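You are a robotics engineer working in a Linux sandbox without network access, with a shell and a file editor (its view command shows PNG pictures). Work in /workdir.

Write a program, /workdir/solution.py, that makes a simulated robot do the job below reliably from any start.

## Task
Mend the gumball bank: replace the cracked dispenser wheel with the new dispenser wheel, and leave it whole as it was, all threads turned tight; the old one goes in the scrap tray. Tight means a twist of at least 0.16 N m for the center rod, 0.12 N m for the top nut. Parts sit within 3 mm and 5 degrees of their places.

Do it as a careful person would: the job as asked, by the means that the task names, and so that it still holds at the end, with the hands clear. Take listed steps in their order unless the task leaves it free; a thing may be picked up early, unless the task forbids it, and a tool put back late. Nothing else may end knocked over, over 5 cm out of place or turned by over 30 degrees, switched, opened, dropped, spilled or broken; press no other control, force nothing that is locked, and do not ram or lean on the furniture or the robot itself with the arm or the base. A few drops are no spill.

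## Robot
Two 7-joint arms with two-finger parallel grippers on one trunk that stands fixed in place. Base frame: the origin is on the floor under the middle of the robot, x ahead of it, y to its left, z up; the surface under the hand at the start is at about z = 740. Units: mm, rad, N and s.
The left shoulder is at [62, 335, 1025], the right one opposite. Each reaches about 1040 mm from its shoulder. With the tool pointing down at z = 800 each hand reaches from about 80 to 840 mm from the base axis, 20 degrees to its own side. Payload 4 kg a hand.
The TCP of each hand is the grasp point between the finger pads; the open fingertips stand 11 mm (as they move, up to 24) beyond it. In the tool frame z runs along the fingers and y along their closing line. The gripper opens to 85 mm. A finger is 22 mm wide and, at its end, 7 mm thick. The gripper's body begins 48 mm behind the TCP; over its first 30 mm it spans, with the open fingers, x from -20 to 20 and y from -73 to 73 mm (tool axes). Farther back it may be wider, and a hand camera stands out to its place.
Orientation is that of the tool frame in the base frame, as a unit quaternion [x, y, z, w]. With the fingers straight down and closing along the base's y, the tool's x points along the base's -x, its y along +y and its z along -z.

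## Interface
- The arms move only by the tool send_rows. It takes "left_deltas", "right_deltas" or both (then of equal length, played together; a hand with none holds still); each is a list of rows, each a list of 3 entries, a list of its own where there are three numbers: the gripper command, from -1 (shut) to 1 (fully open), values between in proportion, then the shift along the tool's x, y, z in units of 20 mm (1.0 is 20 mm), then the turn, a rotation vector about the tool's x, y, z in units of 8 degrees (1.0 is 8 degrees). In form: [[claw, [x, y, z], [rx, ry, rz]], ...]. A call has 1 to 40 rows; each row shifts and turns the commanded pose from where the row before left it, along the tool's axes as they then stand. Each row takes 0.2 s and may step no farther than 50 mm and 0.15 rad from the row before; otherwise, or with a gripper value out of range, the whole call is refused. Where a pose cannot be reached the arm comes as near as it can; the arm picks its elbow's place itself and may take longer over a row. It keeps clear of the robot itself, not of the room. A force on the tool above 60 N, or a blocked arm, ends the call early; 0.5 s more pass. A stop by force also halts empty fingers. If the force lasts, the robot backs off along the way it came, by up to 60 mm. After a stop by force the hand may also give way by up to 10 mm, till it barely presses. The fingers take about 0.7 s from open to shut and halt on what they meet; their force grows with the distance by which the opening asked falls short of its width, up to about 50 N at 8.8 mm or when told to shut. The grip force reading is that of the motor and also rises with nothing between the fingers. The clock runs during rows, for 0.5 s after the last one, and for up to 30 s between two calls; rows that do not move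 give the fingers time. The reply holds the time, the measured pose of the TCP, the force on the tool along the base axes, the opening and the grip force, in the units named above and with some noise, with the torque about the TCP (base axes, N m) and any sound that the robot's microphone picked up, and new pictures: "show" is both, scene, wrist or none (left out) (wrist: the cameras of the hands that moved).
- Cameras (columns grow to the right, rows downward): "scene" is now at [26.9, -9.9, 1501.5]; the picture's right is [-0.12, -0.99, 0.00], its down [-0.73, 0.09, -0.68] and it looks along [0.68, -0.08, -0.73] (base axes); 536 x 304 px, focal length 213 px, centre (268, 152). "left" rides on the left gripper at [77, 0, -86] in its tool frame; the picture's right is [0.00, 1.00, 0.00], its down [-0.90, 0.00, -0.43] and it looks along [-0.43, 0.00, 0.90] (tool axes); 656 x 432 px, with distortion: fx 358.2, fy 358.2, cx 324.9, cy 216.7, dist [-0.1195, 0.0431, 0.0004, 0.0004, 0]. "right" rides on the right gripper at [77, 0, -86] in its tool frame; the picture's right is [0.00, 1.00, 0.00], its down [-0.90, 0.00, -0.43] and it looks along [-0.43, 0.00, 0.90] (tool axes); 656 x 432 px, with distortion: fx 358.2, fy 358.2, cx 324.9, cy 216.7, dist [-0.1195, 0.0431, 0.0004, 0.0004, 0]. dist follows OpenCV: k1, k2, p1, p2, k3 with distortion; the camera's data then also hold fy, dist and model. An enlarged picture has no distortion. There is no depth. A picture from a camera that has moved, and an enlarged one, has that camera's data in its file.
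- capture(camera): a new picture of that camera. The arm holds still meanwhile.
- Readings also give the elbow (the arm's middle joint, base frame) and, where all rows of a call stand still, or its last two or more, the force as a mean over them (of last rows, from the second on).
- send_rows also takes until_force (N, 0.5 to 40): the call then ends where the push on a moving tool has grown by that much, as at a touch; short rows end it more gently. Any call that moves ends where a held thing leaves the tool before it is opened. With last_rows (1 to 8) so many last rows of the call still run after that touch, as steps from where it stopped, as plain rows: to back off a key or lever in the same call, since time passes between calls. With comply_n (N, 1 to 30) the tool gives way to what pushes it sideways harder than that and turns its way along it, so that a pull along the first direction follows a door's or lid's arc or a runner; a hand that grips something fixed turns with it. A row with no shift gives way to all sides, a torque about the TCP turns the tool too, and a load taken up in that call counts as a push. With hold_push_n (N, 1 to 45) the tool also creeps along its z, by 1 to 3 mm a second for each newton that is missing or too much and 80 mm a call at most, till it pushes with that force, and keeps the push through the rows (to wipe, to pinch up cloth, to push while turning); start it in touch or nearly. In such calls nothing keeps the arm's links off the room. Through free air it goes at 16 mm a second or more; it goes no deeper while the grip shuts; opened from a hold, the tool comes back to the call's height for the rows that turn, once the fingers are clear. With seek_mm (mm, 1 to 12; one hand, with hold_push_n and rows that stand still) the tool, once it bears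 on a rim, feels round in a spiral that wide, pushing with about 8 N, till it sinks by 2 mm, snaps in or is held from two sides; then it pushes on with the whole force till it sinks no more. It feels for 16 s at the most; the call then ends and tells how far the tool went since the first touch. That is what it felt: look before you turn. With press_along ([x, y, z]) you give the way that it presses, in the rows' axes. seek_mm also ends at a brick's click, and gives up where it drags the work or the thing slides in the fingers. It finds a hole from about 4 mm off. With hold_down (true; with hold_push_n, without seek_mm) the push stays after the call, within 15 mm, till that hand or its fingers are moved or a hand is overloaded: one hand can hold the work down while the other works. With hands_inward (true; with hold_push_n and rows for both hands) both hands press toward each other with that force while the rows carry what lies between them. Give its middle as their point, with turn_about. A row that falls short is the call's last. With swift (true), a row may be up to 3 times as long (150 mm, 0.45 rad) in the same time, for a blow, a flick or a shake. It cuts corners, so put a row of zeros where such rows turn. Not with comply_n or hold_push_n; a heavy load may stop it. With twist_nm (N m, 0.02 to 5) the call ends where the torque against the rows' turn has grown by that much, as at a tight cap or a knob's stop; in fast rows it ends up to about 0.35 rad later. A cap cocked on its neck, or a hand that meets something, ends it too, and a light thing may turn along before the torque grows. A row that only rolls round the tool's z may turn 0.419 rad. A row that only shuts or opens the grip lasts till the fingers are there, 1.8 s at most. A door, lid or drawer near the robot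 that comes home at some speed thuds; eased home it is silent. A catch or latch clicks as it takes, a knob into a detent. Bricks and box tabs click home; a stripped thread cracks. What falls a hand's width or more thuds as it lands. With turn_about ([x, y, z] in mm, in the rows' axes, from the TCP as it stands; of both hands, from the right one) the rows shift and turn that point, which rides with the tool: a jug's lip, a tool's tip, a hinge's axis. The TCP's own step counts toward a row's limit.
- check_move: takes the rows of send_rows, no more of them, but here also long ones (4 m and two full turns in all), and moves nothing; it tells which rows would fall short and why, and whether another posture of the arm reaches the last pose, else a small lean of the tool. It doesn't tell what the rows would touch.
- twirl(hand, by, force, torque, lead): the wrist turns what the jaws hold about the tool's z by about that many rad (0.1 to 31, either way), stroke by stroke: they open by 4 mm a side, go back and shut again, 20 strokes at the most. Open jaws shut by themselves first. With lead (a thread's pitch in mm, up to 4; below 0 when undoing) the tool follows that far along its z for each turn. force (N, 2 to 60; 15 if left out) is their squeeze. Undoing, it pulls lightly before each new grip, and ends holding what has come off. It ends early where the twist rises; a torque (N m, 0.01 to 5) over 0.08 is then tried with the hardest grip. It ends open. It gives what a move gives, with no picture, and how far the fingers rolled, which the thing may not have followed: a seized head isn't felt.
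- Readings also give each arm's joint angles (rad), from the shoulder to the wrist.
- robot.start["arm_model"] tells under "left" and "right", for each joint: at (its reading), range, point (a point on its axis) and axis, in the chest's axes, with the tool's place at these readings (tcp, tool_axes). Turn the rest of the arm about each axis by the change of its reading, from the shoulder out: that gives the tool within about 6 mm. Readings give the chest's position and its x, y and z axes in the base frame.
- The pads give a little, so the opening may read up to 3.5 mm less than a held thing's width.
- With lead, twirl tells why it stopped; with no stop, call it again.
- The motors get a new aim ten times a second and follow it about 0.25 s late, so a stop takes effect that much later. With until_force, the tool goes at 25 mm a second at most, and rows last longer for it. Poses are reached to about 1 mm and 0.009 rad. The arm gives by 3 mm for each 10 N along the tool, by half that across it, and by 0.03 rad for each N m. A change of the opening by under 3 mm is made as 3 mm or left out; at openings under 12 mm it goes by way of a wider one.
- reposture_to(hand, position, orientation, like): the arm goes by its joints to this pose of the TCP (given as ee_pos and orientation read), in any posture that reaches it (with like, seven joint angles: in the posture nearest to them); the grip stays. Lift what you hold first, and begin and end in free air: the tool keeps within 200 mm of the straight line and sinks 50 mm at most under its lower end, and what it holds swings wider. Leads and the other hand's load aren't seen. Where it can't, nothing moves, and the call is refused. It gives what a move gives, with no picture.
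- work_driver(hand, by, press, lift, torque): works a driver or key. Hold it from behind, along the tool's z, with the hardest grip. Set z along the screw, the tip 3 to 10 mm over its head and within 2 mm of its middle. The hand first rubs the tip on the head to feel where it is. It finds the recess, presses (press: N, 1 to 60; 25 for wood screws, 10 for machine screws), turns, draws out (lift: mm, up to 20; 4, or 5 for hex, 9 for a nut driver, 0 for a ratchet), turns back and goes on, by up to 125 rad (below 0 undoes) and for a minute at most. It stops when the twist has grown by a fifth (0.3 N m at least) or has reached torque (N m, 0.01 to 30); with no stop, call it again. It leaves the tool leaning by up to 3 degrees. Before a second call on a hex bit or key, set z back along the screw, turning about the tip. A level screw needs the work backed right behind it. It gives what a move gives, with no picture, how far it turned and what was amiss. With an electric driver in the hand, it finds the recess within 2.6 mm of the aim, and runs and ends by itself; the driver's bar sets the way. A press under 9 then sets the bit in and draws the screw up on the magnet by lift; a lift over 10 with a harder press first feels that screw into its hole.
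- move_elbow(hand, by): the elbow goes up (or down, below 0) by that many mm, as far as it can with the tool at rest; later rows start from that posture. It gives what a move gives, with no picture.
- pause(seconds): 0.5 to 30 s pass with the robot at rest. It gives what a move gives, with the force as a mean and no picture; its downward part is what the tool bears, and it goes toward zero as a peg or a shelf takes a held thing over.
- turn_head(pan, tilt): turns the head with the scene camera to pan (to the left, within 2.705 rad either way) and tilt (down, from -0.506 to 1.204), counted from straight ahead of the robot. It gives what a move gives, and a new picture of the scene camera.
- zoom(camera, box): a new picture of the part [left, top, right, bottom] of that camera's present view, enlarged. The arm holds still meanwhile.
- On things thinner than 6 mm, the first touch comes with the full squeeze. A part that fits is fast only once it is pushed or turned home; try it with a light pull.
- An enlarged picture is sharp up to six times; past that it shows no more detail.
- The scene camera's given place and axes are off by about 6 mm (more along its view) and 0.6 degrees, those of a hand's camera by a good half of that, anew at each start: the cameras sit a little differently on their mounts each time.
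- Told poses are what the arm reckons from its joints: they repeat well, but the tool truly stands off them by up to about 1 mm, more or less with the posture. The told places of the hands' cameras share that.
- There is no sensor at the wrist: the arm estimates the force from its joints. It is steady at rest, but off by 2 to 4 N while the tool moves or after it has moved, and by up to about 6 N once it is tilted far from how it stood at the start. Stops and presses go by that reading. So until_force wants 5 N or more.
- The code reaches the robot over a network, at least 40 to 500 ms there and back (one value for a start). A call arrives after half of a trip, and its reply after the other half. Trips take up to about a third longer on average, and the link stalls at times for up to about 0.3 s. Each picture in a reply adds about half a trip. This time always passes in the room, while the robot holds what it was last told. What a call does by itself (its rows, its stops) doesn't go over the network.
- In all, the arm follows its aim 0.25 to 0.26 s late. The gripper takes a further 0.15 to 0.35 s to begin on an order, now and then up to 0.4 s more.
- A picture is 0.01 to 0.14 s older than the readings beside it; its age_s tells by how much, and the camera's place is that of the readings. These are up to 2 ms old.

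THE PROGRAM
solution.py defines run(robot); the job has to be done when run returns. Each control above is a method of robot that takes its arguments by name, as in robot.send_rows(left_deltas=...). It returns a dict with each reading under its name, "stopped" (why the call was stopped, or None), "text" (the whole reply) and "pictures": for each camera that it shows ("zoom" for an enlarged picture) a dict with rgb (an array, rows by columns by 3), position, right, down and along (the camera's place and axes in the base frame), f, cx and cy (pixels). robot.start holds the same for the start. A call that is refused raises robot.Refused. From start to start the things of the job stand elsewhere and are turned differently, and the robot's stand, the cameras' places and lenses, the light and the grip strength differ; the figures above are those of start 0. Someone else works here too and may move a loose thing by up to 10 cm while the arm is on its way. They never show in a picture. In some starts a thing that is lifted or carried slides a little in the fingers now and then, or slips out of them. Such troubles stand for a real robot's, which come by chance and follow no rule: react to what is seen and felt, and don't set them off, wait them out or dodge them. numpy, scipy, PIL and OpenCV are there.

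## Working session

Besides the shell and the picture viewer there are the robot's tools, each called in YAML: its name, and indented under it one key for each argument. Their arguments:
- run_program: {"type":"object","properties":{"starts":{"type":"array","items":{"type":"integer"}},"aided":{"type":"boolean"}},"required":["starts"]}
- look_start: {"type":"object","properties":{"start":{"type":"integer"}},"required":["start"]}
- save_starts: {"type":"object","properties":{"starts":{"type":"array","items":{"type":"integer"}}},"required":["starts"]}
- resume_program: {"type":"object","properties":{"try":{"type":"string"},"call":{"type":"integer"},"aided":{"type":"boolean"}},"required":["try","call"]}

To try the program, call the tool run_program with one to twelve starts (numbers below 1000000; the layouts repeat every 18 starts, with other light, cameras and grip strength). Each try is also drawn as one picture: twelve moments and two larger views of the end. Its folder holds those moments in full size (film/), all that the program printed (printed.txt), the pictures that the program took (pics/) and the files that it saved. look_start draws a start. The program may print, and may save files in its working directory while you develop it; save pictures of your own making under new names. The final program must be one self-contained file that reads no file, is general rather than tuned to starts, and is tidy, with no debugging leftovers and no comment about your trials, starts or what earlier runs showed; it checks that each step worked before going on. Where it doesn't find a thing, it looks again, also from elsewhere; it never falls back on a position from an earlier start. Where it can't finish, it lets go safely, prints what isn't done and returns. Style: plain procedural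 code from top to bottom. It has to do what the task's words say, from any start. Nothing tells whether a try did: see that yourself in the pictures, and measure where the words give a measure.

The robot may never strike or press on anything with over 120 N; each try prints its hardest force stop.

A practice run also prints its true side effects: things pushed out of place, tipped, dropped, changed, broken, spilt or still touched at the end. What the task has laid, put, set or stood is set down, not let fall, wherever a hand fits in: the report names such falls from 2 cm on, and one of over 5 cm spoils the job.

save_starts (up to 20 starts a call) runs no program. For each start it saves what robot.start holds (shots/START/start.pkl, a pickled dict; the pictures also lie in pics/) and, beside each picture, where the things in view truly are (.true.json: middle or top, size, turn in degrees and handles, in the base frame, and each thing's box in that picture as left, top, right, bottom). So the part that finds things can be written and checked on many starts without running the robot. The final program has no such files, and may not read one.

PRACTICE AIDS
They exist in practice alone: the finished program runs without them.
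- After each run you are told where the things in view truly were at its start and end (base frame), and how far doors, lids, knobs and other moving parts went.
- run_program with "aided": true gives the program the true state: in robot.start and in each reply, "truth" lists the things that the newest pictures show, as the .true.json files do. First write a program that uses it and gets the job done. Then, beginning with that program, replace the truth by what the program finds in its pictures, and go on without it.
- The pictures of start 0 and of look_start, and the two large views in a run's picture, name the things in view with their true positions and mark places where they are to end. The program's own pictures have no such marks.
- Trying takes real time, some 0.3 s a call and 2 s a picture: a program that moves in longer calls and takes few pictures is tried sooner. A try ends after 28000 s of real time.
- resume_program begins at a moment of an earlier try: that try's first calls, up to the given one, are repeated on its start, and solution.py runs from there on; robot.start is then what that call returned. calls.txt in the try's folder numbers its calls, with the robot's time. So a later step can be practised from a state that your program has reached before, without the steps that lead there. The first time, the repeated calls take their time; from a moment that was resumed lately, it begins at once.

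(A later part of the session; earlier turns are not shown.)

run_program:
  starts: [11,14,19,22,23,24,25,26,27,28,29,30]
  aided: true

```text
start 11: the program ran to its end; ended at 1097 s after 429 calls; force stops 0; side effects: none; picture: runs/022_start11/film.png
truly, at the start (base frame, mm): new dispenser wheel middle [575.0, -306.0, 750.0], turned 138.0 degrees; baffle cone middle [625.0, -150.0, 849.0], turned -90.0 degrees; stirrer star middle [625.0, -150.0, 863.0], turned -90.0 degrees; clear globe middle [625.0, -150.0, 884.0], turned -90.0 degrees; neck collar middle [625.0, -150.0, 937.0], turned -90.0 degrees; domed lid middle [625.0, -150.0, 949.0], turned -90.0 degrees; center rod middle [625.0, -150.0, 918.0], turned -90.0 degrees; top nut middle [625.0, -150.0, 967.0], turned -90.0 degrees; cracked dispenser wheel middle [625.0, -150.0, 832.0], turned -90.0 degrees; scrap top [575.0, 116.0, 744.0], turned -89.0 degrees; scrap tray middle [575.0, 116.0, 755.0], turned -89.0 degrees; gumball bank stand middle [624.0, -150.0, 810.0], turned -90.0 degrees
truly, at the end (base frame, mm): new dispenser wheel middle [625.0, -150.0, 832.0], turned -90.0 degrees; baffle cone middle [625.0, -151.0, 849.0], turned -90.0 degrees; clear globe middle [625.0, -150.0, 884.0], turned -90.0 degrees; neck collar middle [625.0, -149.0, 937.0], turned -90.0 degrees; domed lid middle [625.0, -150.0, 949.0], turned -90.0 degrees; top nut middle [625.0, -150.0, 967.0], turned 1.0 degrees; cracked dispenser wheel middle [575.0, 112.0, 754.0], turned -67.0 degrees; scrap top [575.0, 116.0, 744.0], turned -89.0 degrees
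The bank is mended.

start 14: the program ran to its end; ended at 1067 s after 447 calls; force stops 0; side effects: none; picture: runs/022_start14/film.png
truly, at the start (base frame, mm): new dispenser wheel middle [428.0, -93.0, 750.0], turned 87.0 degrees; baffle cone middle [625.0, 0.0, 849.0], turned -90.0 degrees; stirrer star middle [625.0, 0.0, 863.0], turned -90.0 degrees; clear globe middle [625.0, 0.0, 884.0], turned -90.0 degrees; neck collar middle [625.0, 0.0, 937.0], turned -90.0 degrees; domed lid middle [625.0, 0.0, 949.0], turned -90.0 degrees; center rod middle [625.0, 0.0, 918.0], turned -90.0 degrees; top nut middle [625.0, 0.0, 967.0], turned -90.0 degrees; cracked dispenser wheel middle [625.0, 0.0, 832.0], turned -90.0 degrees; scrap top [546.0, 240.0, 744.0], turned -72.0 degrees; scrap tray middle [546.0, 240.0, 755.0], turned -72.0 degrees
truly, at the end (base frame, mm): new dispenser wheel middle [624.0, 0.0, 832.0], turned 30.0 degrees; baffle cone middle [625.0, -1.0, 849.0], turned -90.0 degrees; clear globe middle [624.0, 0.0, 884.0], turned -90.0 degrees; neck collar middle [625.0, -1.0, 937.0], turned -90.0 degrees; domed lid middle [624.0, -1.0, 949.0], turned 45.0 degrees; top nut middle [625.0, 0.0, 967.0], turned 32.0 degrees; cracked dispenser wheel middle [547.0, 240.0, 754.0], turned -60.0 degrees; scrap top [546.0, 240.0, 744.0], turned -73.0 degrees
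Trouble: the domed lid slipped out of the fingers.
Trouble: the right arm was stopped: stopped in row 34 (right hand): the arm was blocked (upper arm on something outside); the commanded pose is now the measured one.
The bank is mended.

start 19: the program ran to its end; ended at 992 s after 427 calls; force stops 0; side effects: none; picture: runs/022_start19/film.png
truly, at the start (base frame, mm): new dispenser wheel middle [586.0, -240.0, 750.0], turned -37.0 degrees; baffle cone middle [575.0, 0.0, 849.0], turned -90.0 degrees; stirrer star middle [575.0, 0.0, 863.0], turned -90.0 degrees; clear globe middle [575.0, 0.0, 884.0], turned -90.0 degrees; neck collar middle [575.0, 0.0, 937.0], turned -90.0 degrees; domed lid middle [575.0, 0.0, 949.0], turned -90.0 degrees; center rod middle [575.0, 0.0, 918.0], turned -90.0 degrees; top nut middle [575.0, 0.0, 967.0], turned -90.0 degrees; cracked dispenser wheel middle [575.0, 0.0, 832.0], turned -90.0 degrees; scrap top [539.0, 226.0, 744.0], turned -119.0 degrees; scrap tray middle [539.0, 226.0, 755.0], turned -119.0 degrees; gumball bank stand middle [574.0, 0.0, 810.0], turned -90.0 degrees
truly, at the end (base frame, mm): new dispenser wheel middle [575.0, 0.0, 832.0], turned 30.0 degrees; baffle cone middle [576.0, -1.0, 849.0], turned -90.0 degrees; stirrer star middle [575.0, 0.0, 863.0], turned -2.0 degrees; clear globe middle [575.0, 0.0, 884.0], turned -90.0 degrees; neck collar middle [575.0, 0.0, 937.0], turned -150.0 degrees; domed lid middle [575.0, 0.0, 949.0], turned -90.0 degrees; center rod middle [575.0, 0.0, 919.0], turned 101.0 degrees; top nut middle [575.0, 0.0, 967.0], turned -74.0 degrees; cracked dispenser wheel middle [540.0, 228.0, 754.0], turned -60.0 degrees; scrap top [539.0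, 226.0, 744.0], turned -119.0 degrees
The bank is mended.

start 22: the program ran to its end; ended at 1052 s after 425 calls; force stops 0; side effects: none; picture: runs/022_start22/film.png
truly, at the start (base frame, mm): new dispenser wheel middle [665.0, -183.0, 750.0], turned 139.0 degrees; baffle cone middle [625.0, 0.0, 849.0], turned -90.0 degrees; stirrer star middle [625.0, 0.0, 863.0], turned -90.0 degrees; clear globe middle [625.0, 0.0, 884.0], turned -90.0 degrees; neck collar middle [625.0, 0.0, 937.0], turned -90.0 degrees; domed lid middle [625.0, 0.0, 949.0], turned -90.0 degrees; center rod middle [625.0, 0.0, 918.0], turned -90.0 degrees; top nut middle [625.0, 0.0, 967.0], turned -90.0 degrees; cracked dispenser wheel middle [625.0, 0.0, 832.0], turned -90.0 degrees; scrap top [624.0, 316.0, 744.0], turned -87.0 degrees; gumball bank stand middle [624.0, 0.0, 810.0], turned -90.0 degrees; scrap tray middle [624.0, 316.0, 755.0], turned -87.0 degrees
truly, at the end (base frame, mm): new dispenser wheel middle [626.0, 0.0, 832.0], turned 30.0 degrees; baffle cone middle [626.0, 0.0, 849.0], turned -89.0 degrees; clear globe middle [626.0, 0.0, 884.0], turned -90.0 degrees; neck collar middle [626.0, 1.0, 937.0], turned -90.0 degrees; domed lid middle [626.0, 0.0, 949.0], turned -90.0 degrees; center rod middle [625.0, 0.0, 919.0], turned 98.0 degrees; top nut middle [625.0, 0.0, 967.0], turned 25.0 degrees; cracked dispenser wheel middle [625.0, 309.0, 754.0], turned -60.0 degrees; scrap top [624.0, 316.0, 744.0], turned -87.0 degrees
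The bank is mended.

start 23: the program ran to its end; ended at 1013 s after 431 calls; force stops 0; side effects: none; picture: runs/022_start23/film.png
truly, at the start (base frame, mm): new dispenser wheel middle [516.0, -416.0, 750.0], turned -59.0 degrees; baffle cone middle [575.0, -100.0, 849.0], turned -90.0 degrees; stirrer star middle [575.0, -100.0, 863.0], turned -90.0 degrees; clear globe middle [575.0, -100.0, 884.0], turned -90.0 degrees; neck collar middle [575.0, -100.0, 937.0], turned -90.0 degrees; domed lid middle [575.0, -100.0, 949.0], turned -90.0 degrees; center rod middle [575.0, -100.0, 918.0], turned -90.0 degrees; top nut middle [575.0, -100.0, 967.0], turned -90.0 degrees; cracked dispenser wheel middle [575.0, -100.0, 832.0], turned -90.0 degrees; scrap top [636.0, 140.0, 744.0], turned -80.0 degrees; gumball bank stand middle [574.0, -100.0, 810.0], turned -90.0 degrees
truly, at the end (base frame, mm): new dispenser wheel middle [575.0, -101.0, 832.0], turned -91.0 degrees; baffle cone middle [575.0, -100.0, 849.0], turned -61.0 degrees; clear globe middle [576.0, -101.0, 884.0], turned -89.0 degrees; neck collar middle [575.0, -101.0, 937.0], turned -60.0 degrees; domed lid middle [575.0, -101.0, 949.0], turned -90.0 degrees; top nut middle [575.0, -100.0, 967.0], turned 17.0 degrees; cracked dispenser wheel middle [638.0, 130.0, 754.0], turned -119.0 degrees; scrap top [636.0, 140.0, 744.0], turned -80.0 degrees
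The bank is mended.

start 24: the program ran to its end; ended at 1191 s after 423 calls; force stops 0; side effects: none; picture: runs/022_start24/film.png
truly, at the start (base frame, mm): new dispenser wheel middle [600.0, -291.0, 750.0], turned 11.0 degrees; baffle cone middle [625.0, 0.0, 849.0], turned -90.0 degrees; stirrer star middle [625.0, 0.0, 863.0], turned -90.0 degrees; clear globe middle [625.0, 0.0, 884.0], turned -90.0 degrees; neck collar middle [625.0, 0.0, 937.0], turned -90.0 degrees; domed lid middle [625.0, 0.0, 949.0], turned -90.0 degrees; center rod middle [625.0, 0.0, 918.0], turned -90.0 degrees; top nut middle [625.0, 0.0, 967.0], turned -90.0 degrees; cracked dispenser wheel middle [625.0, 0.0, 832.0], turned -90.0 degrees; scrap top [575.0, 250.0, 744.0], turned -114.0 degrees; gumball bank stand middle [624.0, 0.0, 810.0], turned -90.0 degrees
truly, at the end (base frame, mm): new dispenser wheel middle [625.0, -1.0, 832.0], turned 30.0 degrees; baffle cone middle [625.0, 0.0, 849.0], turned -120.0 degrees; clear globe middle [625.0, -1.0, 884.0], turned -90.0 degrees; neck collar middle [625.0, 0.0, 937.0], turned -91.0 degrees; domed lid middle [625.0, -1.0, 949.0], turned -90.0 degrees; center rod middle [625.0, 0.0, 919.0], turned 99.0 degrees; top nut middle [625.0, 0.0, 967.0], turned 26.0 degrees; cracked dispenser wheel middle [576.0, 252.0, 754.0], turned -120.0 degrees; scrap top [575.0, 250.0, 744.0], turned -114.0 degrees
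The bank is mended.

start 25: the program ran to its end; ended at 1076 s after 422 calls; force stops 0; side effects: none; picture: runs/022_start25/film.png
truly, at the start (base frame, mm): new dispenser wheel middle [598.0, -213.0, 750.0], turned 17.0 degrees; baffle cone middle [575.0, -50.0, 849.0], turned -90.0 degrees; stirrer star middle [575.0, -50.0, 863.0], turned -90.0 degrees; clear globe middle [575.0, -50.0, 884.0], turned -90.0 degrees; neck collar middle [575.0, -50.0, 937.0], turned -90.0 degrees; domed lid middle [575.0, -50.0, 949.0], turned -90.0 degrees; center rod middle [575.0, -50.0, 918.0], turned -90.0 degrees; top nut middle [575.0, -50.0, 967.0], turned -90.0 degrees; cracked dispenser wheel middle [575.0, -50.0, 832.0], turned -90.0 degrees; scrap top [715.0, 173.0, 744.0], turned -123.0 degrees; gumball bank stand middle [574.0, -50.0, 810.0], turned -90.0 degrees
truly, at the end (base frame, mm): new dispenser wheel middle [575.0, -50.0, 832.0], turned 151.0 degrees; baffle cone middle [574.0, -51.0, 849.0], turned -89.0 degrees; clear globe middle [575.0, -50.0, 884.0], turned -90.0 degrees; neck collar middle [575.0, -50.0, 937.0], turned -90.0 degrees; domed lid middle [575.0, -50.0, 949.0], turned -90.0 degrees; center rod middle [575.0, -50.0, 919.0], turned 97.0 degrees; top nut middle [575.0, -50.0, 967.0], turned 27.0 degrees; cracked dispenser wheel middle [710.0, 171.0, 754.0], turned -150.0 degrees; scrap top [715.0, 173.0, 744.0], turned -123.0 degrees
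The bank is mended.

start 26: the program ran to its end; ended at 1077 s after 432 calls; force stops 0; side effects: none; picture: runs/022_start26/film.png
truly, at the start (base frame, mm): new dispenser wheel middle [599.0, -302.0, 750.0], turned -136.0 degrees; baffle cone middle [625.0, -50.0, 849.0], turned -90.0 degrees; stirrer star middle [625.0, -50.0, 863.0], turned -90.0 degrees; clear globe middle [625.0, -50.0, 884.0], turned -90.0 degrees; neck collar middle [625.0, -50.0, 937.0], turned -90.0 degrees; domed lid middle [625.0, -50.0, 949.0], turned -90.0 degrees; center rod middle [625.0, -50.0, 918.0], turned -90.0 degrees; top nut middle [625.0, -50.0, 967.0], turned -90.0 degrees; cracked dispenser wheel middle [625.0, -50.0, 832.0], turned -90.0 degrees; scrap top [715.0, 289.0, 744.0], turned -58.0 degrees; gumball bank stand middle [624.0, -50.0, 810.0], turned -90.0 degrees
truly, at the end (base frame, mm): new dispenser wheel middle [625.0, -51.0, 832.0], turned -90.0 degrees; baffle cone middle [625.0, -51.0, 849.0], turned -119.0 degrees; clear globe middle [624.0, -51.0, 884.0], turned -90.0 degrees; neck collar middle [625.0, -51.0, 937.0], turned -81.0 degrees; domed lid middle [625.0, -51.0, 949.0], turned -90.0 degrees; center rod middle [625.0, -50.0, 919.0], turned 99.0 degrees; top nut middle [625.0, -50.0, 967.0], turned 28.0 degrees; cracked dispenser wheel middle [717.0, 289.0, 754.0], turned -61.0 degrees; scrap top [715.0, 289.0, 744.0], turned -58.0 degrees
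The bank is mended.

start 27: the program ran to its end; ended at 1105 s after 423 calls; force stops 0; side effects: none; picture: runs/022_start27/film.png
truly, at the start (base frame, mm): new dispenser wheel middle [461.0, -313.0, 750.0], turned 147.0 degrees; baffle cone middle [625.0, -100.0, 849.0], turned -90.0 degrees; stirrer star middle [625.0, -100.0, 863.0], turned -90.0 degrees; clear globe middle [625.0, -100.0, 884.0], turned -90.0 degrees; neck collar middle [625.0, -100.0, 937.0], turned -90.0 degrees; domed lid middle [625.0, -100.0, 949.0], turned -90.0 degrees; center rod middle [625.0, -100.0, 918.0], turned -90.0 degrees; top nut middle [625.0, -100.0, 967.0], turned -90.0 degrees; cracked dispenser wheel middle [625.0, -100.0, 832.0], turned -90.0 degrees; scrap top [684.0, 301.0, 744.0], turned -75.0 degrees
truly, at the end (base frame, mm): new dispenser wheel middle [625.0, -100.0, 832.0], turned 150.0 degrees; baffle cone middle [625.0, -100.0, 849.0], turned -119.0 degrees; clear globe middle [625.0, -100.0, 884.0], turned -90.0 degrees; neck collar middle [625.0, -100.0, 937.0], turned -90.0 degrees; domed lid middle [624.0, -100.0, 949.0], turned -180.0 degrees; center rod middle [625.0, -100.0, 919.0], turned 96.0 degrees; top nut middle [625.0, -100.0, 967.0], turned 25.0 degrees; cracked dispenser wheel middle [685.0, 299.0, 754.0], turned -61.0 degrees; scrap top [684.0, 301.0, 744.0], turned -75.0 degrees
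The bank is mended.

start 28: the program ran to its end; ended at 1028 s after 425 calls; force stops 0; side effects: none; picture: runs/022_start28/film.png
truly, at the start (base frame, mm): new dispenser wheel middle [539.0, -210.0, 750.0], turned -24.0 degrees; baffle cone middle [575.0, 50.0, 849.0], turned -90.0 degrees; stirrer star middle [575.0, 50.0, 863.0], turned -90.0 degrees; clear globe middle [575.0, 50.0, 884.0], turned -90.0 degrees; neck collar middle [575.0, 50.0, 937.0], turned -90.0 degrees; domed lid middle [575.0, 50.0, 949.0], turned -90.0 degrees; center rod middle [575.0, 50.0, 918.0], turned -90.0 degrees; top nut middle [575.0, 50.0, 967.0], turned -90.0 degrees; cracked dispenser wheel middle [575.0, 50.0, 832.0], turned -90.0 degrees; scrap top [745.0, 306.0, 744.0], turned -123.0 degrees
truly, at the end (base frame, mm): new dispenser wheel middle [575.0, 50.0, 832.0], turned 30.0 degrees; baffle cone middle [575.0, 50.0, 849.0], turned 0.0 degrees; clear globe middle [575.0, 48.0, 884.0], turned -90.0 degrees; neck collar middle [575.0, 48.0, 937.0], turned -83.0 degrees; domed lid middle [575.0, 49.0, 949.0], turned -90.0 degrees; center rod middle [575.0, 50.0, 919.0], turned 100.0 degrees; top nut middle [575.0, 50.0, 967.0], turned 30.0 degrees; cracked dispenser wheel middle [747.0, 306.0, 754.0], turned -90.0 degrees; scrap top [745.0, 306.0, 744.0], turned -123.0 degrees
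The bank is mended.

start 29: the program ran to its end; ended at 1003 s after 425 calls; force stops 0; side effects: none; picture: runs/022_start29/film.png
truly, at the start (base frame, mm): new dispenser wheel middle [576.0, -305.0, 750.0], turned 138.0 degrees; baffle cone middle [625.0, -150.0, 849.0], turned -90.0 degrees; stirrer star middle [625.0, -150.0, 863.0], turned -90.0 degrees; clear globe middle [625.0, -150.0, 884.0], turned -90.0 degrees; neck collar middle [625.0, -150.0, 937.0], turned -90.0 degrees; domed lid middle [625.0, -150.0, 949.0], turned -90.0 degrees; center rod middle [625.0, -150.0, 918.0], turned -90.0 degrees; top nut middle [625.0, -150.0, 967.0], turned -90.0 degrees; cracked dispenser wheel middle [625.0, -150.0, 832.0], turned -90.0 degrees; scrap top [575.0, 116.0, 744.0], turned -89.0 degrees; gumball bank stand middle [624.0, -150.0, 810.0], turned -90.0 degrees
truly, at the end (base frame, mm): new dispenser wheel middle [625.0, -149.0, 832.0], turned -90.0 degrees; baffle cone middle [625.0, -150.0, 849.0], turned -61.0 degrees; clear globe middle [625.0, -150.0, 884.0], turned -90.0 degrees; neck collar middle [626.0, -149.0, 937.0], turned -120.0 degrees; domed lid middle [626.0, -150.0, 949.0], turned -90.0 degrees; center rod middle [625.0, -150.0, 919.0], turned 99.0 degrees; top nut middle [625.0, -150.0, 967.0], turned 57.0 degrees; cracked dispenser wheel middle [577.0, 105.0, 754.0], turned -60.0 degrees; scrap top [575.0, 116.0, 744.0], turned -89.0 degrees
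The bank is mended.

start 30: the program ran to its end; ended at 1036 s after 436 calls; force stops 0; side effects: none; picture: runs/022_start30/film.png
truly, at the start (base frame, mm): new dispenser wheel middle [490.0, -190.0, 750.0], turned 87.0 degrees; baffle cone middle [575.0, -50.0, 849.0], turned -90.0 degrees; stirrer star middle [575.0, -50.0, 863.0], turned -90.0 degrees; clear globe middle [575.0, -50.0, 884.0], turned -90.0 degrees; neck collar middle [575.0, -50.0, 937.0], turned -90.0 degrees; domed lid middle [575.0, -50.0, 949.0], turned -90.0 degrees; center rod middle [575.0, -50.0, 918.0], turned -90.0 degrees; top nut middle [575.0, -50.0, 967.0], turned -90.0 degrees; cracked dispenser wheel middle [575.0, -50.0, 832.0], turned -90.0 degrees; scrap top [565.0, 189.0, 744.0], turned -102.0 degrees
truly, at the end (base frame, mm): new dispenser wheel middle [575.0, -50.0, 832.0], turned -91.0 degrees; baffle cone middle [575.0, -50.0, 849.0], turned -91.0 degrees; clear globe middle [575.0, -51.0, 884.0], turned -90.0 degrees; neck collar middle [575.0, -51.0, 937.0], turned -90.0 degrees; domed lid middle [574.0, -51.0, 949.0], turned -121.0 degrees; center rod middle [575.0, -50.0, 919.0], turned 101.0 degrees; top nut middle [575.0, -50.0, 967.0], turned 27.0 degrees; cracked dispenser wheel middle [566.0, 188.0, 754.0], turned -151.0 degrees; scrap top [565.0, 189.0, 744.0], turned -102.0 degrees
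The bank is mended.
```

```bash
cd /workdir; wc -l src/*.py; cat dev/build.sh; cat src/a_head.py src/b_vision.py
```

```text
   82 src/a_head.py
  371 src/b_vision.py
  273 src/c_motion.py
  413 src/d_look.py
  527 src/e_job.py
 1666 total
#!/bin/bash
cd /workdir; cat src/*.py > solution.py; [ "$1" = final ] || cat dev/hook.py $2 >> solution.py; python3 -m py_compile solution.py && python3 -m pyflakes solution.py 2>/dev/null | head; rm -rf __pycache__; wc -l solution.py
"""Mends the gumball bank: takes it apart, swaps the dispenser wheel and builds it up again.

Units are mm, rad and N. A pose is a pair (position, 3 x 3 rotation) in the base frame.
A part's own frame has its origin in the middle of its foot and z up its axis.
"""
from contextlib import suppress
from functools import lru_cache
from itertools import product
from types import SimpleNamespace

import cv2
import numpy as np
from scipy import ndimage
from scipy.optimize import least_squares
from scipy.spatial.transform import Rotation

# Half sections (radius, height), anticlockwise. A third entry marks a corner that shows no crease.
SECTION = {
    'stand': [(0, 0), (74, 0), (74, 8), (62.5, 9.5), (52, 92), (52.4, 92, 0), (52.4, 99), (47, 99), (47, 92, 0),
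              (40, 92), (40, 82, 0), (5, 82, 0), (5, 128, 0), (3, 129, 0), (3, 138.7, 0), (2, 140), (0, 140)],
    'wheel': [(5.5, 0), (38.5, 0), (38.5, 8), (13, 8), (13, 20), (5.5, 20)],
    'cone': [(5.6, 0), (25.9, 0), (25.9, 2), (13, 5), (13, 15), (5.5, 15)],
    'star': [(5.6, 0), (12, 0), (12, 11.5), (5.5, 11.5)],
    'rod': [(0, 0), (10.5, 0), (10.5, 12.8), (5, 17), (5, 39), (12.9, 39), (12.9, 54), (11.9, 55), (5, 55),
            (4, 61.7), (3, 62, 0), (3, 96.3, 0), (2, 97.5), (0, 97.5)],
    'globe': [(0, 0), (44.3, 0), (45, 6, 0), (50, 22, 0), (52.4, 41, 0), (48.6, 60, 0), (38, 75.5, 0),
              (24.5, 86.3), (24.5, 102), (22, 102), (22, 87, 0), (0, 87, 0)],
    'collar': [(16.4, 0), (19.5, 0), (20.7, 1.5), (20.7, 6), (27.45, 6), (27.45, 16), (16.4, 16)],
    'lid': [(3.7, 0), (14, 0), (15.5, 1.5), (15.5, 6), (26.45, 6), (26.45, 15), (19, 18.7, 0), (8, 20, 0), (3.7, 20)],
    'nut': [(0, 8), (4, 8, 0), (4, 0), (12.85, 0), (12.9, 12), (10.8, 15, 0), (5, 16.7, 0), (0, 17, 0)],
}
WHEEL_HOLES = SimpleNamespace(ring=26.0, radius=9.35, top=8.0)
STAR_ARMS = SimpleNamespace(root=12.0, end=27.0, half=2.2, height=2.4)
TRAY = SimpleNamespace(size=142.0, radius=96.0, floor=4.0, height=30.0)
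MAP = SimpleNamespace(corner=(0.0, -900.0), step=5.0, shape=(230, 360))


def describe(label, shape, seat, grip, side_grip, colour, period=None):
    """Seat: its foot's height in the bank. Colour: its tint against the table's.

    Grip: the width and the fingertips' height over the foot when it stands upright.
    Side grip: the width and the height along its axis at which it is taken when it lies tipped.
    Period: the turn after which it looks the same, if it is not round.
    """
    radius = STAR_ARMS.end if shape == 'star' else max(corner[0] for corner in SECTION[shape])
    height = max(corner[1] for corner in SECTION[shape])
    return SimpleNamespace(label=label, shape=shape, seat=seat, colour=colour, period=period,
                           width=grip[0], tips=grip[1], girth=side_grip[0], waist=side_grip[1],
                           radius=radius, height=height, size=np.hypot(radius, height / 2))


PARTS = {
    'old': describe('cracked wheel', 'wheel', 82, (26, 9.5), (77, 4), (0.17, 0.17, -0.09), 2 * np.pi / 3),
    'new': describe('new wheel', 'wheel', 82, (26, 9.5), (77, 4), (0.45, 0.13, 0.08), 2 * np.pi / 3),
    'cone': describe('baffle cone', 'cone', 102, (26, 6.3), (52, 1), (-0.22, 0.75, 0.0)),
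    'star': describe('stirrer star', 'star', 117, (24, 5.2), (54, 1.2), (0.08, 0.21, -0.65), np.pi / 2),
    'rod': describe('center rod', 'rod', 129.5, (26, 38), (26, 47), (0.05, 0.12, 0.03)),
    'globe': describe('clear globe', 'globe', 93, (49.5, 90.5), (49.5, 100), (0.0, 0.03, 0.03)),
    'collar': describe('neck collar', 'collar', 189, (55, 6), (55, 8), (-0.58, 0.13, 0.07)),
    'lid': describe('domed lid', 'lid', 199, (53, 7.5), (53, 8.5), (-0.17, -0.47, 0.32)),
    'nut': describe('top nut', 'nut', 219, (26, 2.8), (26, 7.5), (-0.35, 0.31, -0.65)),
}
ABOVE_WHEEL = ('cone', 'star', 'rod', 'globe', 'collar', 'lid', 'nut')
TWIST = {'rod': 0.26, 'nut': 0.22}      # N m asked of the wrist, with a margin over what counts as tight
PITCH = 1.0                             # of both threads
THREAD = 6.0                            # a threaded part stands this much over its seat before it bites
POST = 140.0                            # height of the stand's stud over the table
STROKE = 4.5                            # the wrist turns a threaded part this far in one grip
FLAT = 0.09                             # a part tilted by less than this stands upright
LEAN_BACK, LEAN_OVER = -0.7, 1.22       # how far the fingers may lean at the table: camera below, camera above
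ATTEMPTS = 14                           # so many troubles end the job
SIDE = {'left': 1, 'right': -1}
DOWN = np.diag([-1.0, 1.0, -1.0])       # the tool's axes with the fingers straight down
UP = np.array([0.0, 0.0, 1.0])
STILL = [0, 0, 0]

# What is known of the robot and the room; filled in as the job goes on.
state = SimpleNamespace()


class Trouble(Exception):
    """A step has not worked."""


# ---------------------------------------------------------------- geometry

def rot(vector):
    return Rotation.from_rotvec(vector).as_matrix()


def rot_z(angle):
    return rot([0, 0, angle])


def rotvec(matrix):
    return Rotation.from_matrix(matrix).as_rotvec()


def norm(vector):
    return float(np.linalg.norm(vector))


def wrap(angle, period=2 * np.pi):
    return (angle + period / 2) % period - period / 2


def compose(a, b):
    return a[0] + a[1] @ b[0], a[1] @ b[1]


def invert(a):
    return -a[1].T @ a[0], a[1].T


def nudged(pose, change):
    """The pose shifted and turned along its own axes."""
    return compose(pose, (np.asarray(change[:3], float), rot(change[3:])))


def upright(xy, z, yaw=0.0):
    return np.array([xy[0], xy[1], z], float), rot_z(yaw)


def yaw_of(pose):
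    return float(np.arctan2(pose[1][1, 0] - pose[1][0, 1], pose[1][0, 0] + pose[1][1, 1]))


def tilt_of(pose):
    return float(np.arccos(np.clip(pose[1][2, 2], -1, 1)))


def fingertip(width):
    """How far the fingertips stand beyond the TCP at this opening."""
    return float(np.interp(width, [26, 40, 55, 70, 85], [24, 22.6, 20, 16.3, 11.2]))


# ---------------------------------------------------------------- fitting shapes to pictures

def project(view, points):
    """Pixels of points; those behind the camera land far outside the picture."""
    local = (np.asarray(points, float) - view.pose[0]) @ view.pose[1]
    depth = np.maximum(local[..., 2], 1e-3)
    x, y = local[..., 0] / depth, local[..., 1] / depth
    if view.dist is not None:
        k1, k2, p1, p2, k3 = view.dist
        r2 = np.minimum(x * x + y * y, 2.0)
        gain = 1 + r2 * (k1 + r2 * (k2 + r2 * k3))
        x, y = x * gain + 2 * p1 * x * y + p2 * (r2 + 2 * x * x), y * gain + p1 * (r2 + 2 * y * y) + 2 * p2 * x * y
    return np.stack([view.cx + view.fx * x, view.cy + view.fy * y], -1)


def sample(image, pixels):
    flat = np.clip(pixels, -9999, 9999).astype(np.float32).reshape(len(pixels), -1, 2)
    values = cv2.remap(image, flat, None, cv2.INTER_LINEAR, borderMode=cv2.BORDER_REPLICATE)
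    return values.reshape(pixels.shape[:-1] + image.shape[2:])


def in_picture(view, pixels, margin=4):
    height, width = view.rgb.shape[:2]
    return (pixels >= margin).all(-1) & (pixels[..., 0] < width - margin) & (pixels[..., 1] < height - margin - 4)


def make_view(picture, correction=np.zeros(6), fingers=None, blur=1.4):
    """A picture with its corrected camera, its colour gradients and their noise level."""
    axes = np.column_stack([picture['right'], picture['down'], picture['along']])
    told = np.array(picture['position'], float), Rotation.from_matrix(axes).as_matrix()
    view = SimpleNamespace(rgb=picture['rgb'], told=told, pose=nudged(told, correction), fingers=fingers,
                           fx=picture['f'], fy=picture.get('fy', picture['f']), cx=picture['cx'],
                           cy=picture['cy'], dist=picture.get('dist'))
    smooth = cv2.GaussianBlur(np.sqrt(view.rgb.astype(np.float32) + 4), (0, 0), blur)
    view.gx, view.gy = cv2.Sobel(smooth, -1, 1, 0), cv2.Sobel(smooth, -1, 0, 1)
    view.noise = max(float(np.percentile(np.linalg.norm(view.gx, axis=2), 40)), 0.05)
    return view


def edge_strength(view, gx, gy, nx, ny):
    """Contrast across a line with normal (nx, ny), in units of the picture's noise."""
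    across = np.linalg.norm(gx * nx + gy * ny, axis=-1)
    along = np.linalg.norm(gx * ny - gy * nx, axis=-1)
    return np.maximum(across - along, 0) / view.noise


@lru_cache(None)
def solid(shape):
    """The half section as a mask of quarter millimetres, shrunk a little."""
    corners = np.array([corner[:2] for corner in SECTION[shape]], float)
    corners[corners[:, 0] == 0, 0] = -2
    mask = np.zeros((600, 320), np.uint8)
    cv2.fillPoly(mask, [np.round(corners * 4 + [0, 4]).astype(np.int32)], 1)
    return cv2.erode(mask, np.ones((3, 3), np.uint8)) > 0


def circle(radius, z, centre=(0, 0)):
    angles = np.linspace(0, 2 * np.pi, int(np.clip(radius * 3, 16, 96)), endpoint=False)
    cos, sin = np.cos(angles), np.sin(angles)
    return (np.column_stack([centre[0] + radius * cos, centre[1] + radius * sin, np.full_like(cos, z)]),
            np.column_stack([-sin, cos, 0 * cos]))


def line(a, b):
    a, b = np.array(a, float), np.array(b, float)
    count = max(1, int(norm(b - a) / 2))
    return a + np.outer((np.arange(count) + 0.5) / count, b - a), np.tile((b - a) / norm(b - a), (count, 1))


def outline(shape, eye, turned):
    """Creases and silhouettes of a shape for an eye in its own frame, as points and tangents.

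    Holes and arms are included only if it is known how the shape is turned.
    """
    corners = SECTION[shape]
    rz = np.array([corner[:2] for corner in corners], float)
    step = np.roll(rz, -1, 0) - rz
    normals = np.column_stack([step[:, 1], -step[:, 0]])
    distance, bearing = np.hypot(eye[0], eye[1]) + 1e-6, np.arctan2(eye[1], eye[0])
    pieces = []
    for i, (r, z) in enumerate(rz):
        if r == 0:
            continue
        points, tangents = circle(r, z)
        towards = np.column_stack([points[:, :2] @ eye[:2] / r - r, np.full(len(points), eye[2] - z)])
        before, after = towards @ normals[i - 1] > 0, towards @ normals[i] > 0
        keep = before != after if len(corners[i]) == 3 else before | after
        pieces.append((points[keep], tangents[keep]))
        if normals[i, 0] > 0:
            cosine = (r - normals[i, 1] / normals[i, 0] * (eye[2] - z)) / distance
            for angle in bearing + np.arccos(cosine) * np.array([-1, 1]) if abs(cosine) < 1 else ():
                ends = [(a * np.cos(angle), a * np.sin(angle), b) for a, b in (rz[i], rz[i] + step[i])]
                pieces.append(line(*ends))
    if turned and shape == 'wheel':
        for angle in np.arange(3) * 2 * np.pi / 3:
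            centre = WHEEL_HOLES.ring * np.cos(angle), WHEEL_HOLES.ring * np.sin(angle)
            pieces.append(circle(WHEEL_HOLES.radius, WHEEL_HOLES.top if eye[2] > 0 else 0, centre))
    if turned and shape == 'star':
        for turn in map(rot_z, np.arange(4) * np.pi / 2):
            for y in (-STAR_ARMS.half, STAR_ARMS.half):
                z = STAR_ARMS.height if eye[2] > 0 else 0
                pieces.append(line(turn @ [STAR_ARMS.root, y, z], turn @ [STAR_ARMS.end, y, z]))
    return np.vstack([piece[0] for piece in pieces]), np.vstack([piece[1] for piece in pieces])


def unhidden(view, points, bodies):
    """Which points the camera sees past the bodies (shape, pose) and past its own fingers."""
    rays = view.pose[0] - points
    rays /= np.linalg.norm(rays, axis=1, keepdims=True)
    path = points[:, None] + rays[:, None] * (0.8 * np.arange(1, 64) ** 1.25)[:, None]
    hidden = np.zeros(len(points), bool)
    for shape, pose in bodies:
        local = (path - pose[0]) @ pose[1]
        column = np.minimum(np.hypot(local[..., 0], local[..., 1]) * 4 + 0.5, 319).astype(int)
        row = np.clip(local[..., 2] * 4 + 4.5, 0, 599).astype(int)
        hidden |= solid(shape)[row, column].any(1)
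    if view.fingers:
        tool, width = view.fingers
        path = view.pose[0] - rays[:, None] * np.arange(60, 150, 2.0)[:, None]
        nearer = np.arange(60, 150, 2.0) < np.linalg.norm(view.pose[0] - points, axis=1)[:, None]
        x, y, z = np.moveaxis((path - tool[0]) @ tool[1], -1, 0)
        pads = (abs(x) < 12.5) & (abs(abs(y) - width / 2 - 9) < 9.5) & (z < fingertip(width) + 1.5)
        links = (abs(x) < 22) & (abs(y) > width / 2) & (z < fingertip(width) - 36)
        hidden |= ((pads | links) & nearer).any(1)
    return ~hidden


def visible_edges(view, group, pose, others=(), turned=False):
    """Edge points and tangents, in the frame of the pose, of a group of (shape, height) on one axis."""
    eye = (view.pose[0] - pose[0]) @ pose[1]
    bodies = [(shape, nudged(pose, [0, 0, z, 0, 0, 0])) for shape, z in group] + list(others)
    found = [outline(shape, eye - [0, 0, z], turned) for shape, z in group]
    points = np.vstack([piece[0] + [0, 0, z] for piece, (_, z) in zip(found, group)])
    tangents = np.vstack([piece[1] for piece in found])
    keep = unhidden(view, points @ pose[1].T + pose[0], bodies)
    return points[keep], tangents[keep]


def edge_pixels(view, points, tangents, pose):
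    """Where edge points lie in the picture, and the edges' normals there."""
    pixels = project(view, points @ pose[1].T + pose[0])
    along = project(view, (points + 0.2 * tangents) @ pose[1].T + pose[0]) - pixels
    along /= np.linalg.norm(along, axis=1, keepdims=True) + 1e-9
    return pixels, along[:, ::-1] * [1, -1]


def pixels_per_mm(view, point):
    return view.fx / max((point - view.pose[0]) @ view.pose[1][:, 2], 20)


def scan(view, group, pose, shifts, step, others=(), turned=False):
    """How well the outline matches the picture at each shift (base axes) of the pose, from 0 to 1."""
    points, tangents = visible_edges(view, group, pose, others, turned)
    if len(points) < 15:
        return np.zeros(len(shifts))
    thin = slice(None, None, 1 + len(points) // 200)
    points, tangents = points[thin], tangents[thin]
    normals = edge_pixels(view, points, tangents, pose)[1]
    direction = np.round(np.arctan2(normals[:, 1], normals[:, 0]) / np.pi * 8).astype(int) % 8
    slack = max(1, round(step * pixels_per_mm(view, pose[0]) / 2))
    maps = view.__dict__.setdefault('maps', {})
    if slack not in maps:
        layers = [edge_strength(view, view.gx, view.gy, np.float32(np.cos(a)), np.float32(np.sin(a)))
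                  for a in np.arange(8) * np.pi / 8]
        layers = [cv2.blur(cv2.dilate(layer ** 2 / (layer ** 2 + 16), np.ones((2 * slack - 1,) * 2)), (3, 3))
                  for layer in layers]
        maps[slack] = np.array([layer - 0.7 * cv2.blur(layer, (8 * slack + 9,) * 2) for layer in layers])
    pixels = project(view, (points @ pose[1].T + pose[0])[None] + shifts[:, None])
    inside = in_picture(view, pixels)
    column, row = np.moveaxis(np.where(inside[..., None], pixels + 0.5, 0).astype(int), -1, 0)
    return (maps[slack][direction, row, column] * inside).sum(1) / np.maximum(inside.sum(1), 0.7 * len(points))


def grid(reach, step):
    """Level shifts up to reach either way."""
    ticks = np.arange(-round(reach / step), round(reach / step) + 1) * step
    return np.array([(x, y, 0.0) for x in ticks for y in ticks])


def refine(view, group, pose, freedom, others=(), turned=False):
    """Draws the outline onto the picture's edges. Freedom: how far each of the pose's six numbers may go.

    Gives the pose and the share of the outline that then lies on an edge.
    """
    freedom, change, share = np.array(freedom, float), np.zeros(6), 0.0
    facets = 1.0 if group[0][0] == 'globe' else 0.4
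    for index, reach in enumerate(np.maximum((1.5, 1.0, 0.7, 0.5, 0.4, 0.4), facets)):
        now = nudged(pose, change)
        if index % 2 == 0:
            points, tangents = visible_edges(view, group, now, others, turned)
        pixels, normals = edge_pixels(view, points, tangents, now)
        inside = in_picture(view, pixels)
        if inside.sum() < 15:
            return pose, 0.0
        points, tangents, pixels, normals = points[inside], tangents[inside], pixels[inside], normals[inside]
        width = max(reach * pixels_per_mm(view, now[0] + now[1] @ points.mean(0)), 1 + reach)
        offsets = np.linspace(-2 * width, 2 * width, 41)
        probes = pixels[:, None] + normals[:, None] * offsets[:, None]
        strength = edge_strength(view, sample(view.gx, probes), sample(view.gy, probes),
                                 normals[:, 0, None, None], normals[:, 1, None, None])
        left, middle, right = strength[:, :-2], strength[:, 1:-1], strength[:, 2:]
        merit = (middle > left) * (middle >= right) * middle ** 2 / (middle ** 2 + 16)
        best = np.arange(len(points)), np.argmax(merit * np.exp(-0.5 * (offsets[1:-1] / width) ** 2), 1)
        bend = np.minimum(left[best] - 2 * middle[best] + right[best], -1e-6)
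        miss = offsets[1:-1][best[1]] + np.clip((left[best] - right[best]) / (2 * bend), -1, 1) * width / 10
        share = float(np.mean((merit[best] > 0.3) & (abs(miss) < width)))
        slopes = np.zeros((len(points), 6))
        for axis in np.flatnonzero(freedom):
            trial = nudged(pose, change + np.eye(6)[axis] * 1e-3)
            slopes[:, axis] = ((project(view, points @ trial[1].T + trial[0]) - pixels) * normals).sum(1) * 1e3
        slopes *= freedom
        prior, step = change / np.maximum(freedom, 1e-9), np.zeros(6)
        for _ in range(4):
            weight = merit[best] / (1 + ((miss - slopes @ step) / (0.5 * width)) ** 2) / width ** 2
            step = np.linalg.solve(slopes.T @ (slopes * weight[:, None]) + np.eye(6),
                                   slopes.T @ (weight * miss) - prior)
        change = change + step * freedom
    return nudged(pose, change), share


def search(view, group, poses, centre, reach, step, others=(), turned=False):
    """The best matches of a group, lying as in one of the poses, anywhere near the centre: (score, pose)."""
    tile = grid(10 * step, step)
    found = []
    for shift in grid(max(reach - 10 * step, 0), 20 * step):
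        for position, rotation in poses:
            pose = np.array([centre[0], centre[1], position[2]]) + shift, rotation
            if in_picture(view, project(view, pose[0]), -10 * step * pixels_per_mm(view, pose[0])):
                scores = scan(view, group, pose, tile, step, others, turned)
                found.append((float(scores.max()), (pose[0] + tile[scores.argmax()], rotation)))
    best = []
    for score, pose in sorted(found, key=lambda match: -match[0]):
        if all(norm(pose[0] - other[0]) > 25 for _, other in best):
            best.append((score, pose))
    return best[:6]


def log_colour(rgb):
    return np.log(np.asarray(rgb, np.float32) + 6)


def tint(colour):
    """Brightness, red against green and blue against green, of a log colour."""
    return np.stack([colour.mean(-1), colour[..., 0] - colour[..., 1], colour[..., 2] - colour[..., 1]], -1)


def map_places():
    """The place of each cell of the table's map."""
    return np.moveaxis(np.indices(MAP.shape), 0, -1) * MAP.step + MAP.corner


def cell(xy):
    """Row and column of places in the table's map."""
    index = np.round((np.asarray(xy)[..., :2] - MAP.corner) / MAP.step).astype(int)
    return tuple(np.moveaxis(np.clip(index, 0, np.subtract(MAP.shape, 1)), -1, 0))


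def table_tints(view, height, near):
    """For each cell of the map at this height: its pixel, and its tint against the table's round the place near."""
    xy = map_places()
    pixels = project(view, np.dstack([xy, np.full(MAP.shape, height)]))
    tints = sample(tint(log_colour(cv2.GaussianBlur(view.rgb, (0, 0), 1.2))), pixels)
    around = (abs(np.linalg.norm(xy - near, axis=2) - 190) < 80) & in_picture(view, pixels)
    return pixels, tints - (np.median(tints[around], 0) if around.any() else 0)


def plain_cells(view, near):
    """A map of the cells in which a view shows smooth, evenly coloured table."""
    pixels, tints = table_tints(view, state.table, near)
    rough = sample(np.sqrt((view.gx ** 2 + view.gy ** 2).sum(2)), pixels) > max(6 * view.noise, 1.5)
    unlike = np.linalg.norm(tints / [0.7, 0.11, 0.11], axis=2) > 1
    return ndimage.binary_opening(~(rough | unlike) & in_picture(view, pixels), iterations=2)


def in_tray(place):
    return state.tray is not None and norm(place[:2] - state.tray) < 0.4 * TRAY.size


def tray_in(view, near):
    """The middle of the orange patch that is nearest to the tray in size, and how far off that size it is."""
    pixels, tints = table_tints(view, state.table + 0.75 * TRAY.height, near)
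    orange = (tints[..., 1] > 0.3) & (tints[..., 2] < -0.2) & in_picture(view, pixels)
    labels, count = ndimage.label(ndimage.binary_closing(orange, iterations=2))
    found = [(None, np.inf)]
    for index in range(1, count + 1):
        cells = map_places()[labels == index].astype(np.float32)
        centre, size, _ = cv2.minAreaRect(cells)
        if len(cells) * MAP.step ** 2 > 0.3 * TRAY.size ** 2:
            found.append((np.array(centre), np.abs(np.add(size, MAP.step) - TRAY.size).max()))
    return min(found, key=lambda patch: patch[1])


@lru_cache(None)
def body_points(shape):
    """Points spread through the inside of a shape."""
    rows, columns = np.nonzero(ndimage.binary_erosion(solid(shape), iterations=3))
    picks = np.searchsorted(np.cumsum(columns), (np.arange(80) + 0.5) / 80 * columns.sum())
    angles = np.arange(80) * 2.4
    return np.column_stack([columns[picks] * np.cos(angles), columns[picks] * np.sin(angles), rows[picks] - 4]) / 4


def likeness(view, shape, pose, colour):
    """From 0 to 1: how well the colour there, against the table round it, is the one expected."""
    points = body_points(shape) @ pose[1].T + pose[0]
    centre = points.mean(0)
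    if in_tray(centre):
        return 0.5
    reach = np.linalg.norm(points - centre, axis=1).max() + 15
    around = np.vstack([circle(reach + more, state.table, centre)[0] for more in (0, 15)])
    tints = []
    for pixels in (project(view, points), project(view, around)):
        pixels = pixels[in_picture(view, pixels)]
        if len(pixels) < 10:
            return 0.0
        tints.append(np.median(tint(log_colour(sample(view.rgb, pixels[None])[0])), 0))
    spread = np.array([0.3, 0.08, 0.08]) + 0.4 * np.abs(colour) * [0, 1, 1]
    return float(np.exp(-0.25 * np.sum(((tints[0] - tints[1] - colour) / spread) ** 2)))
```

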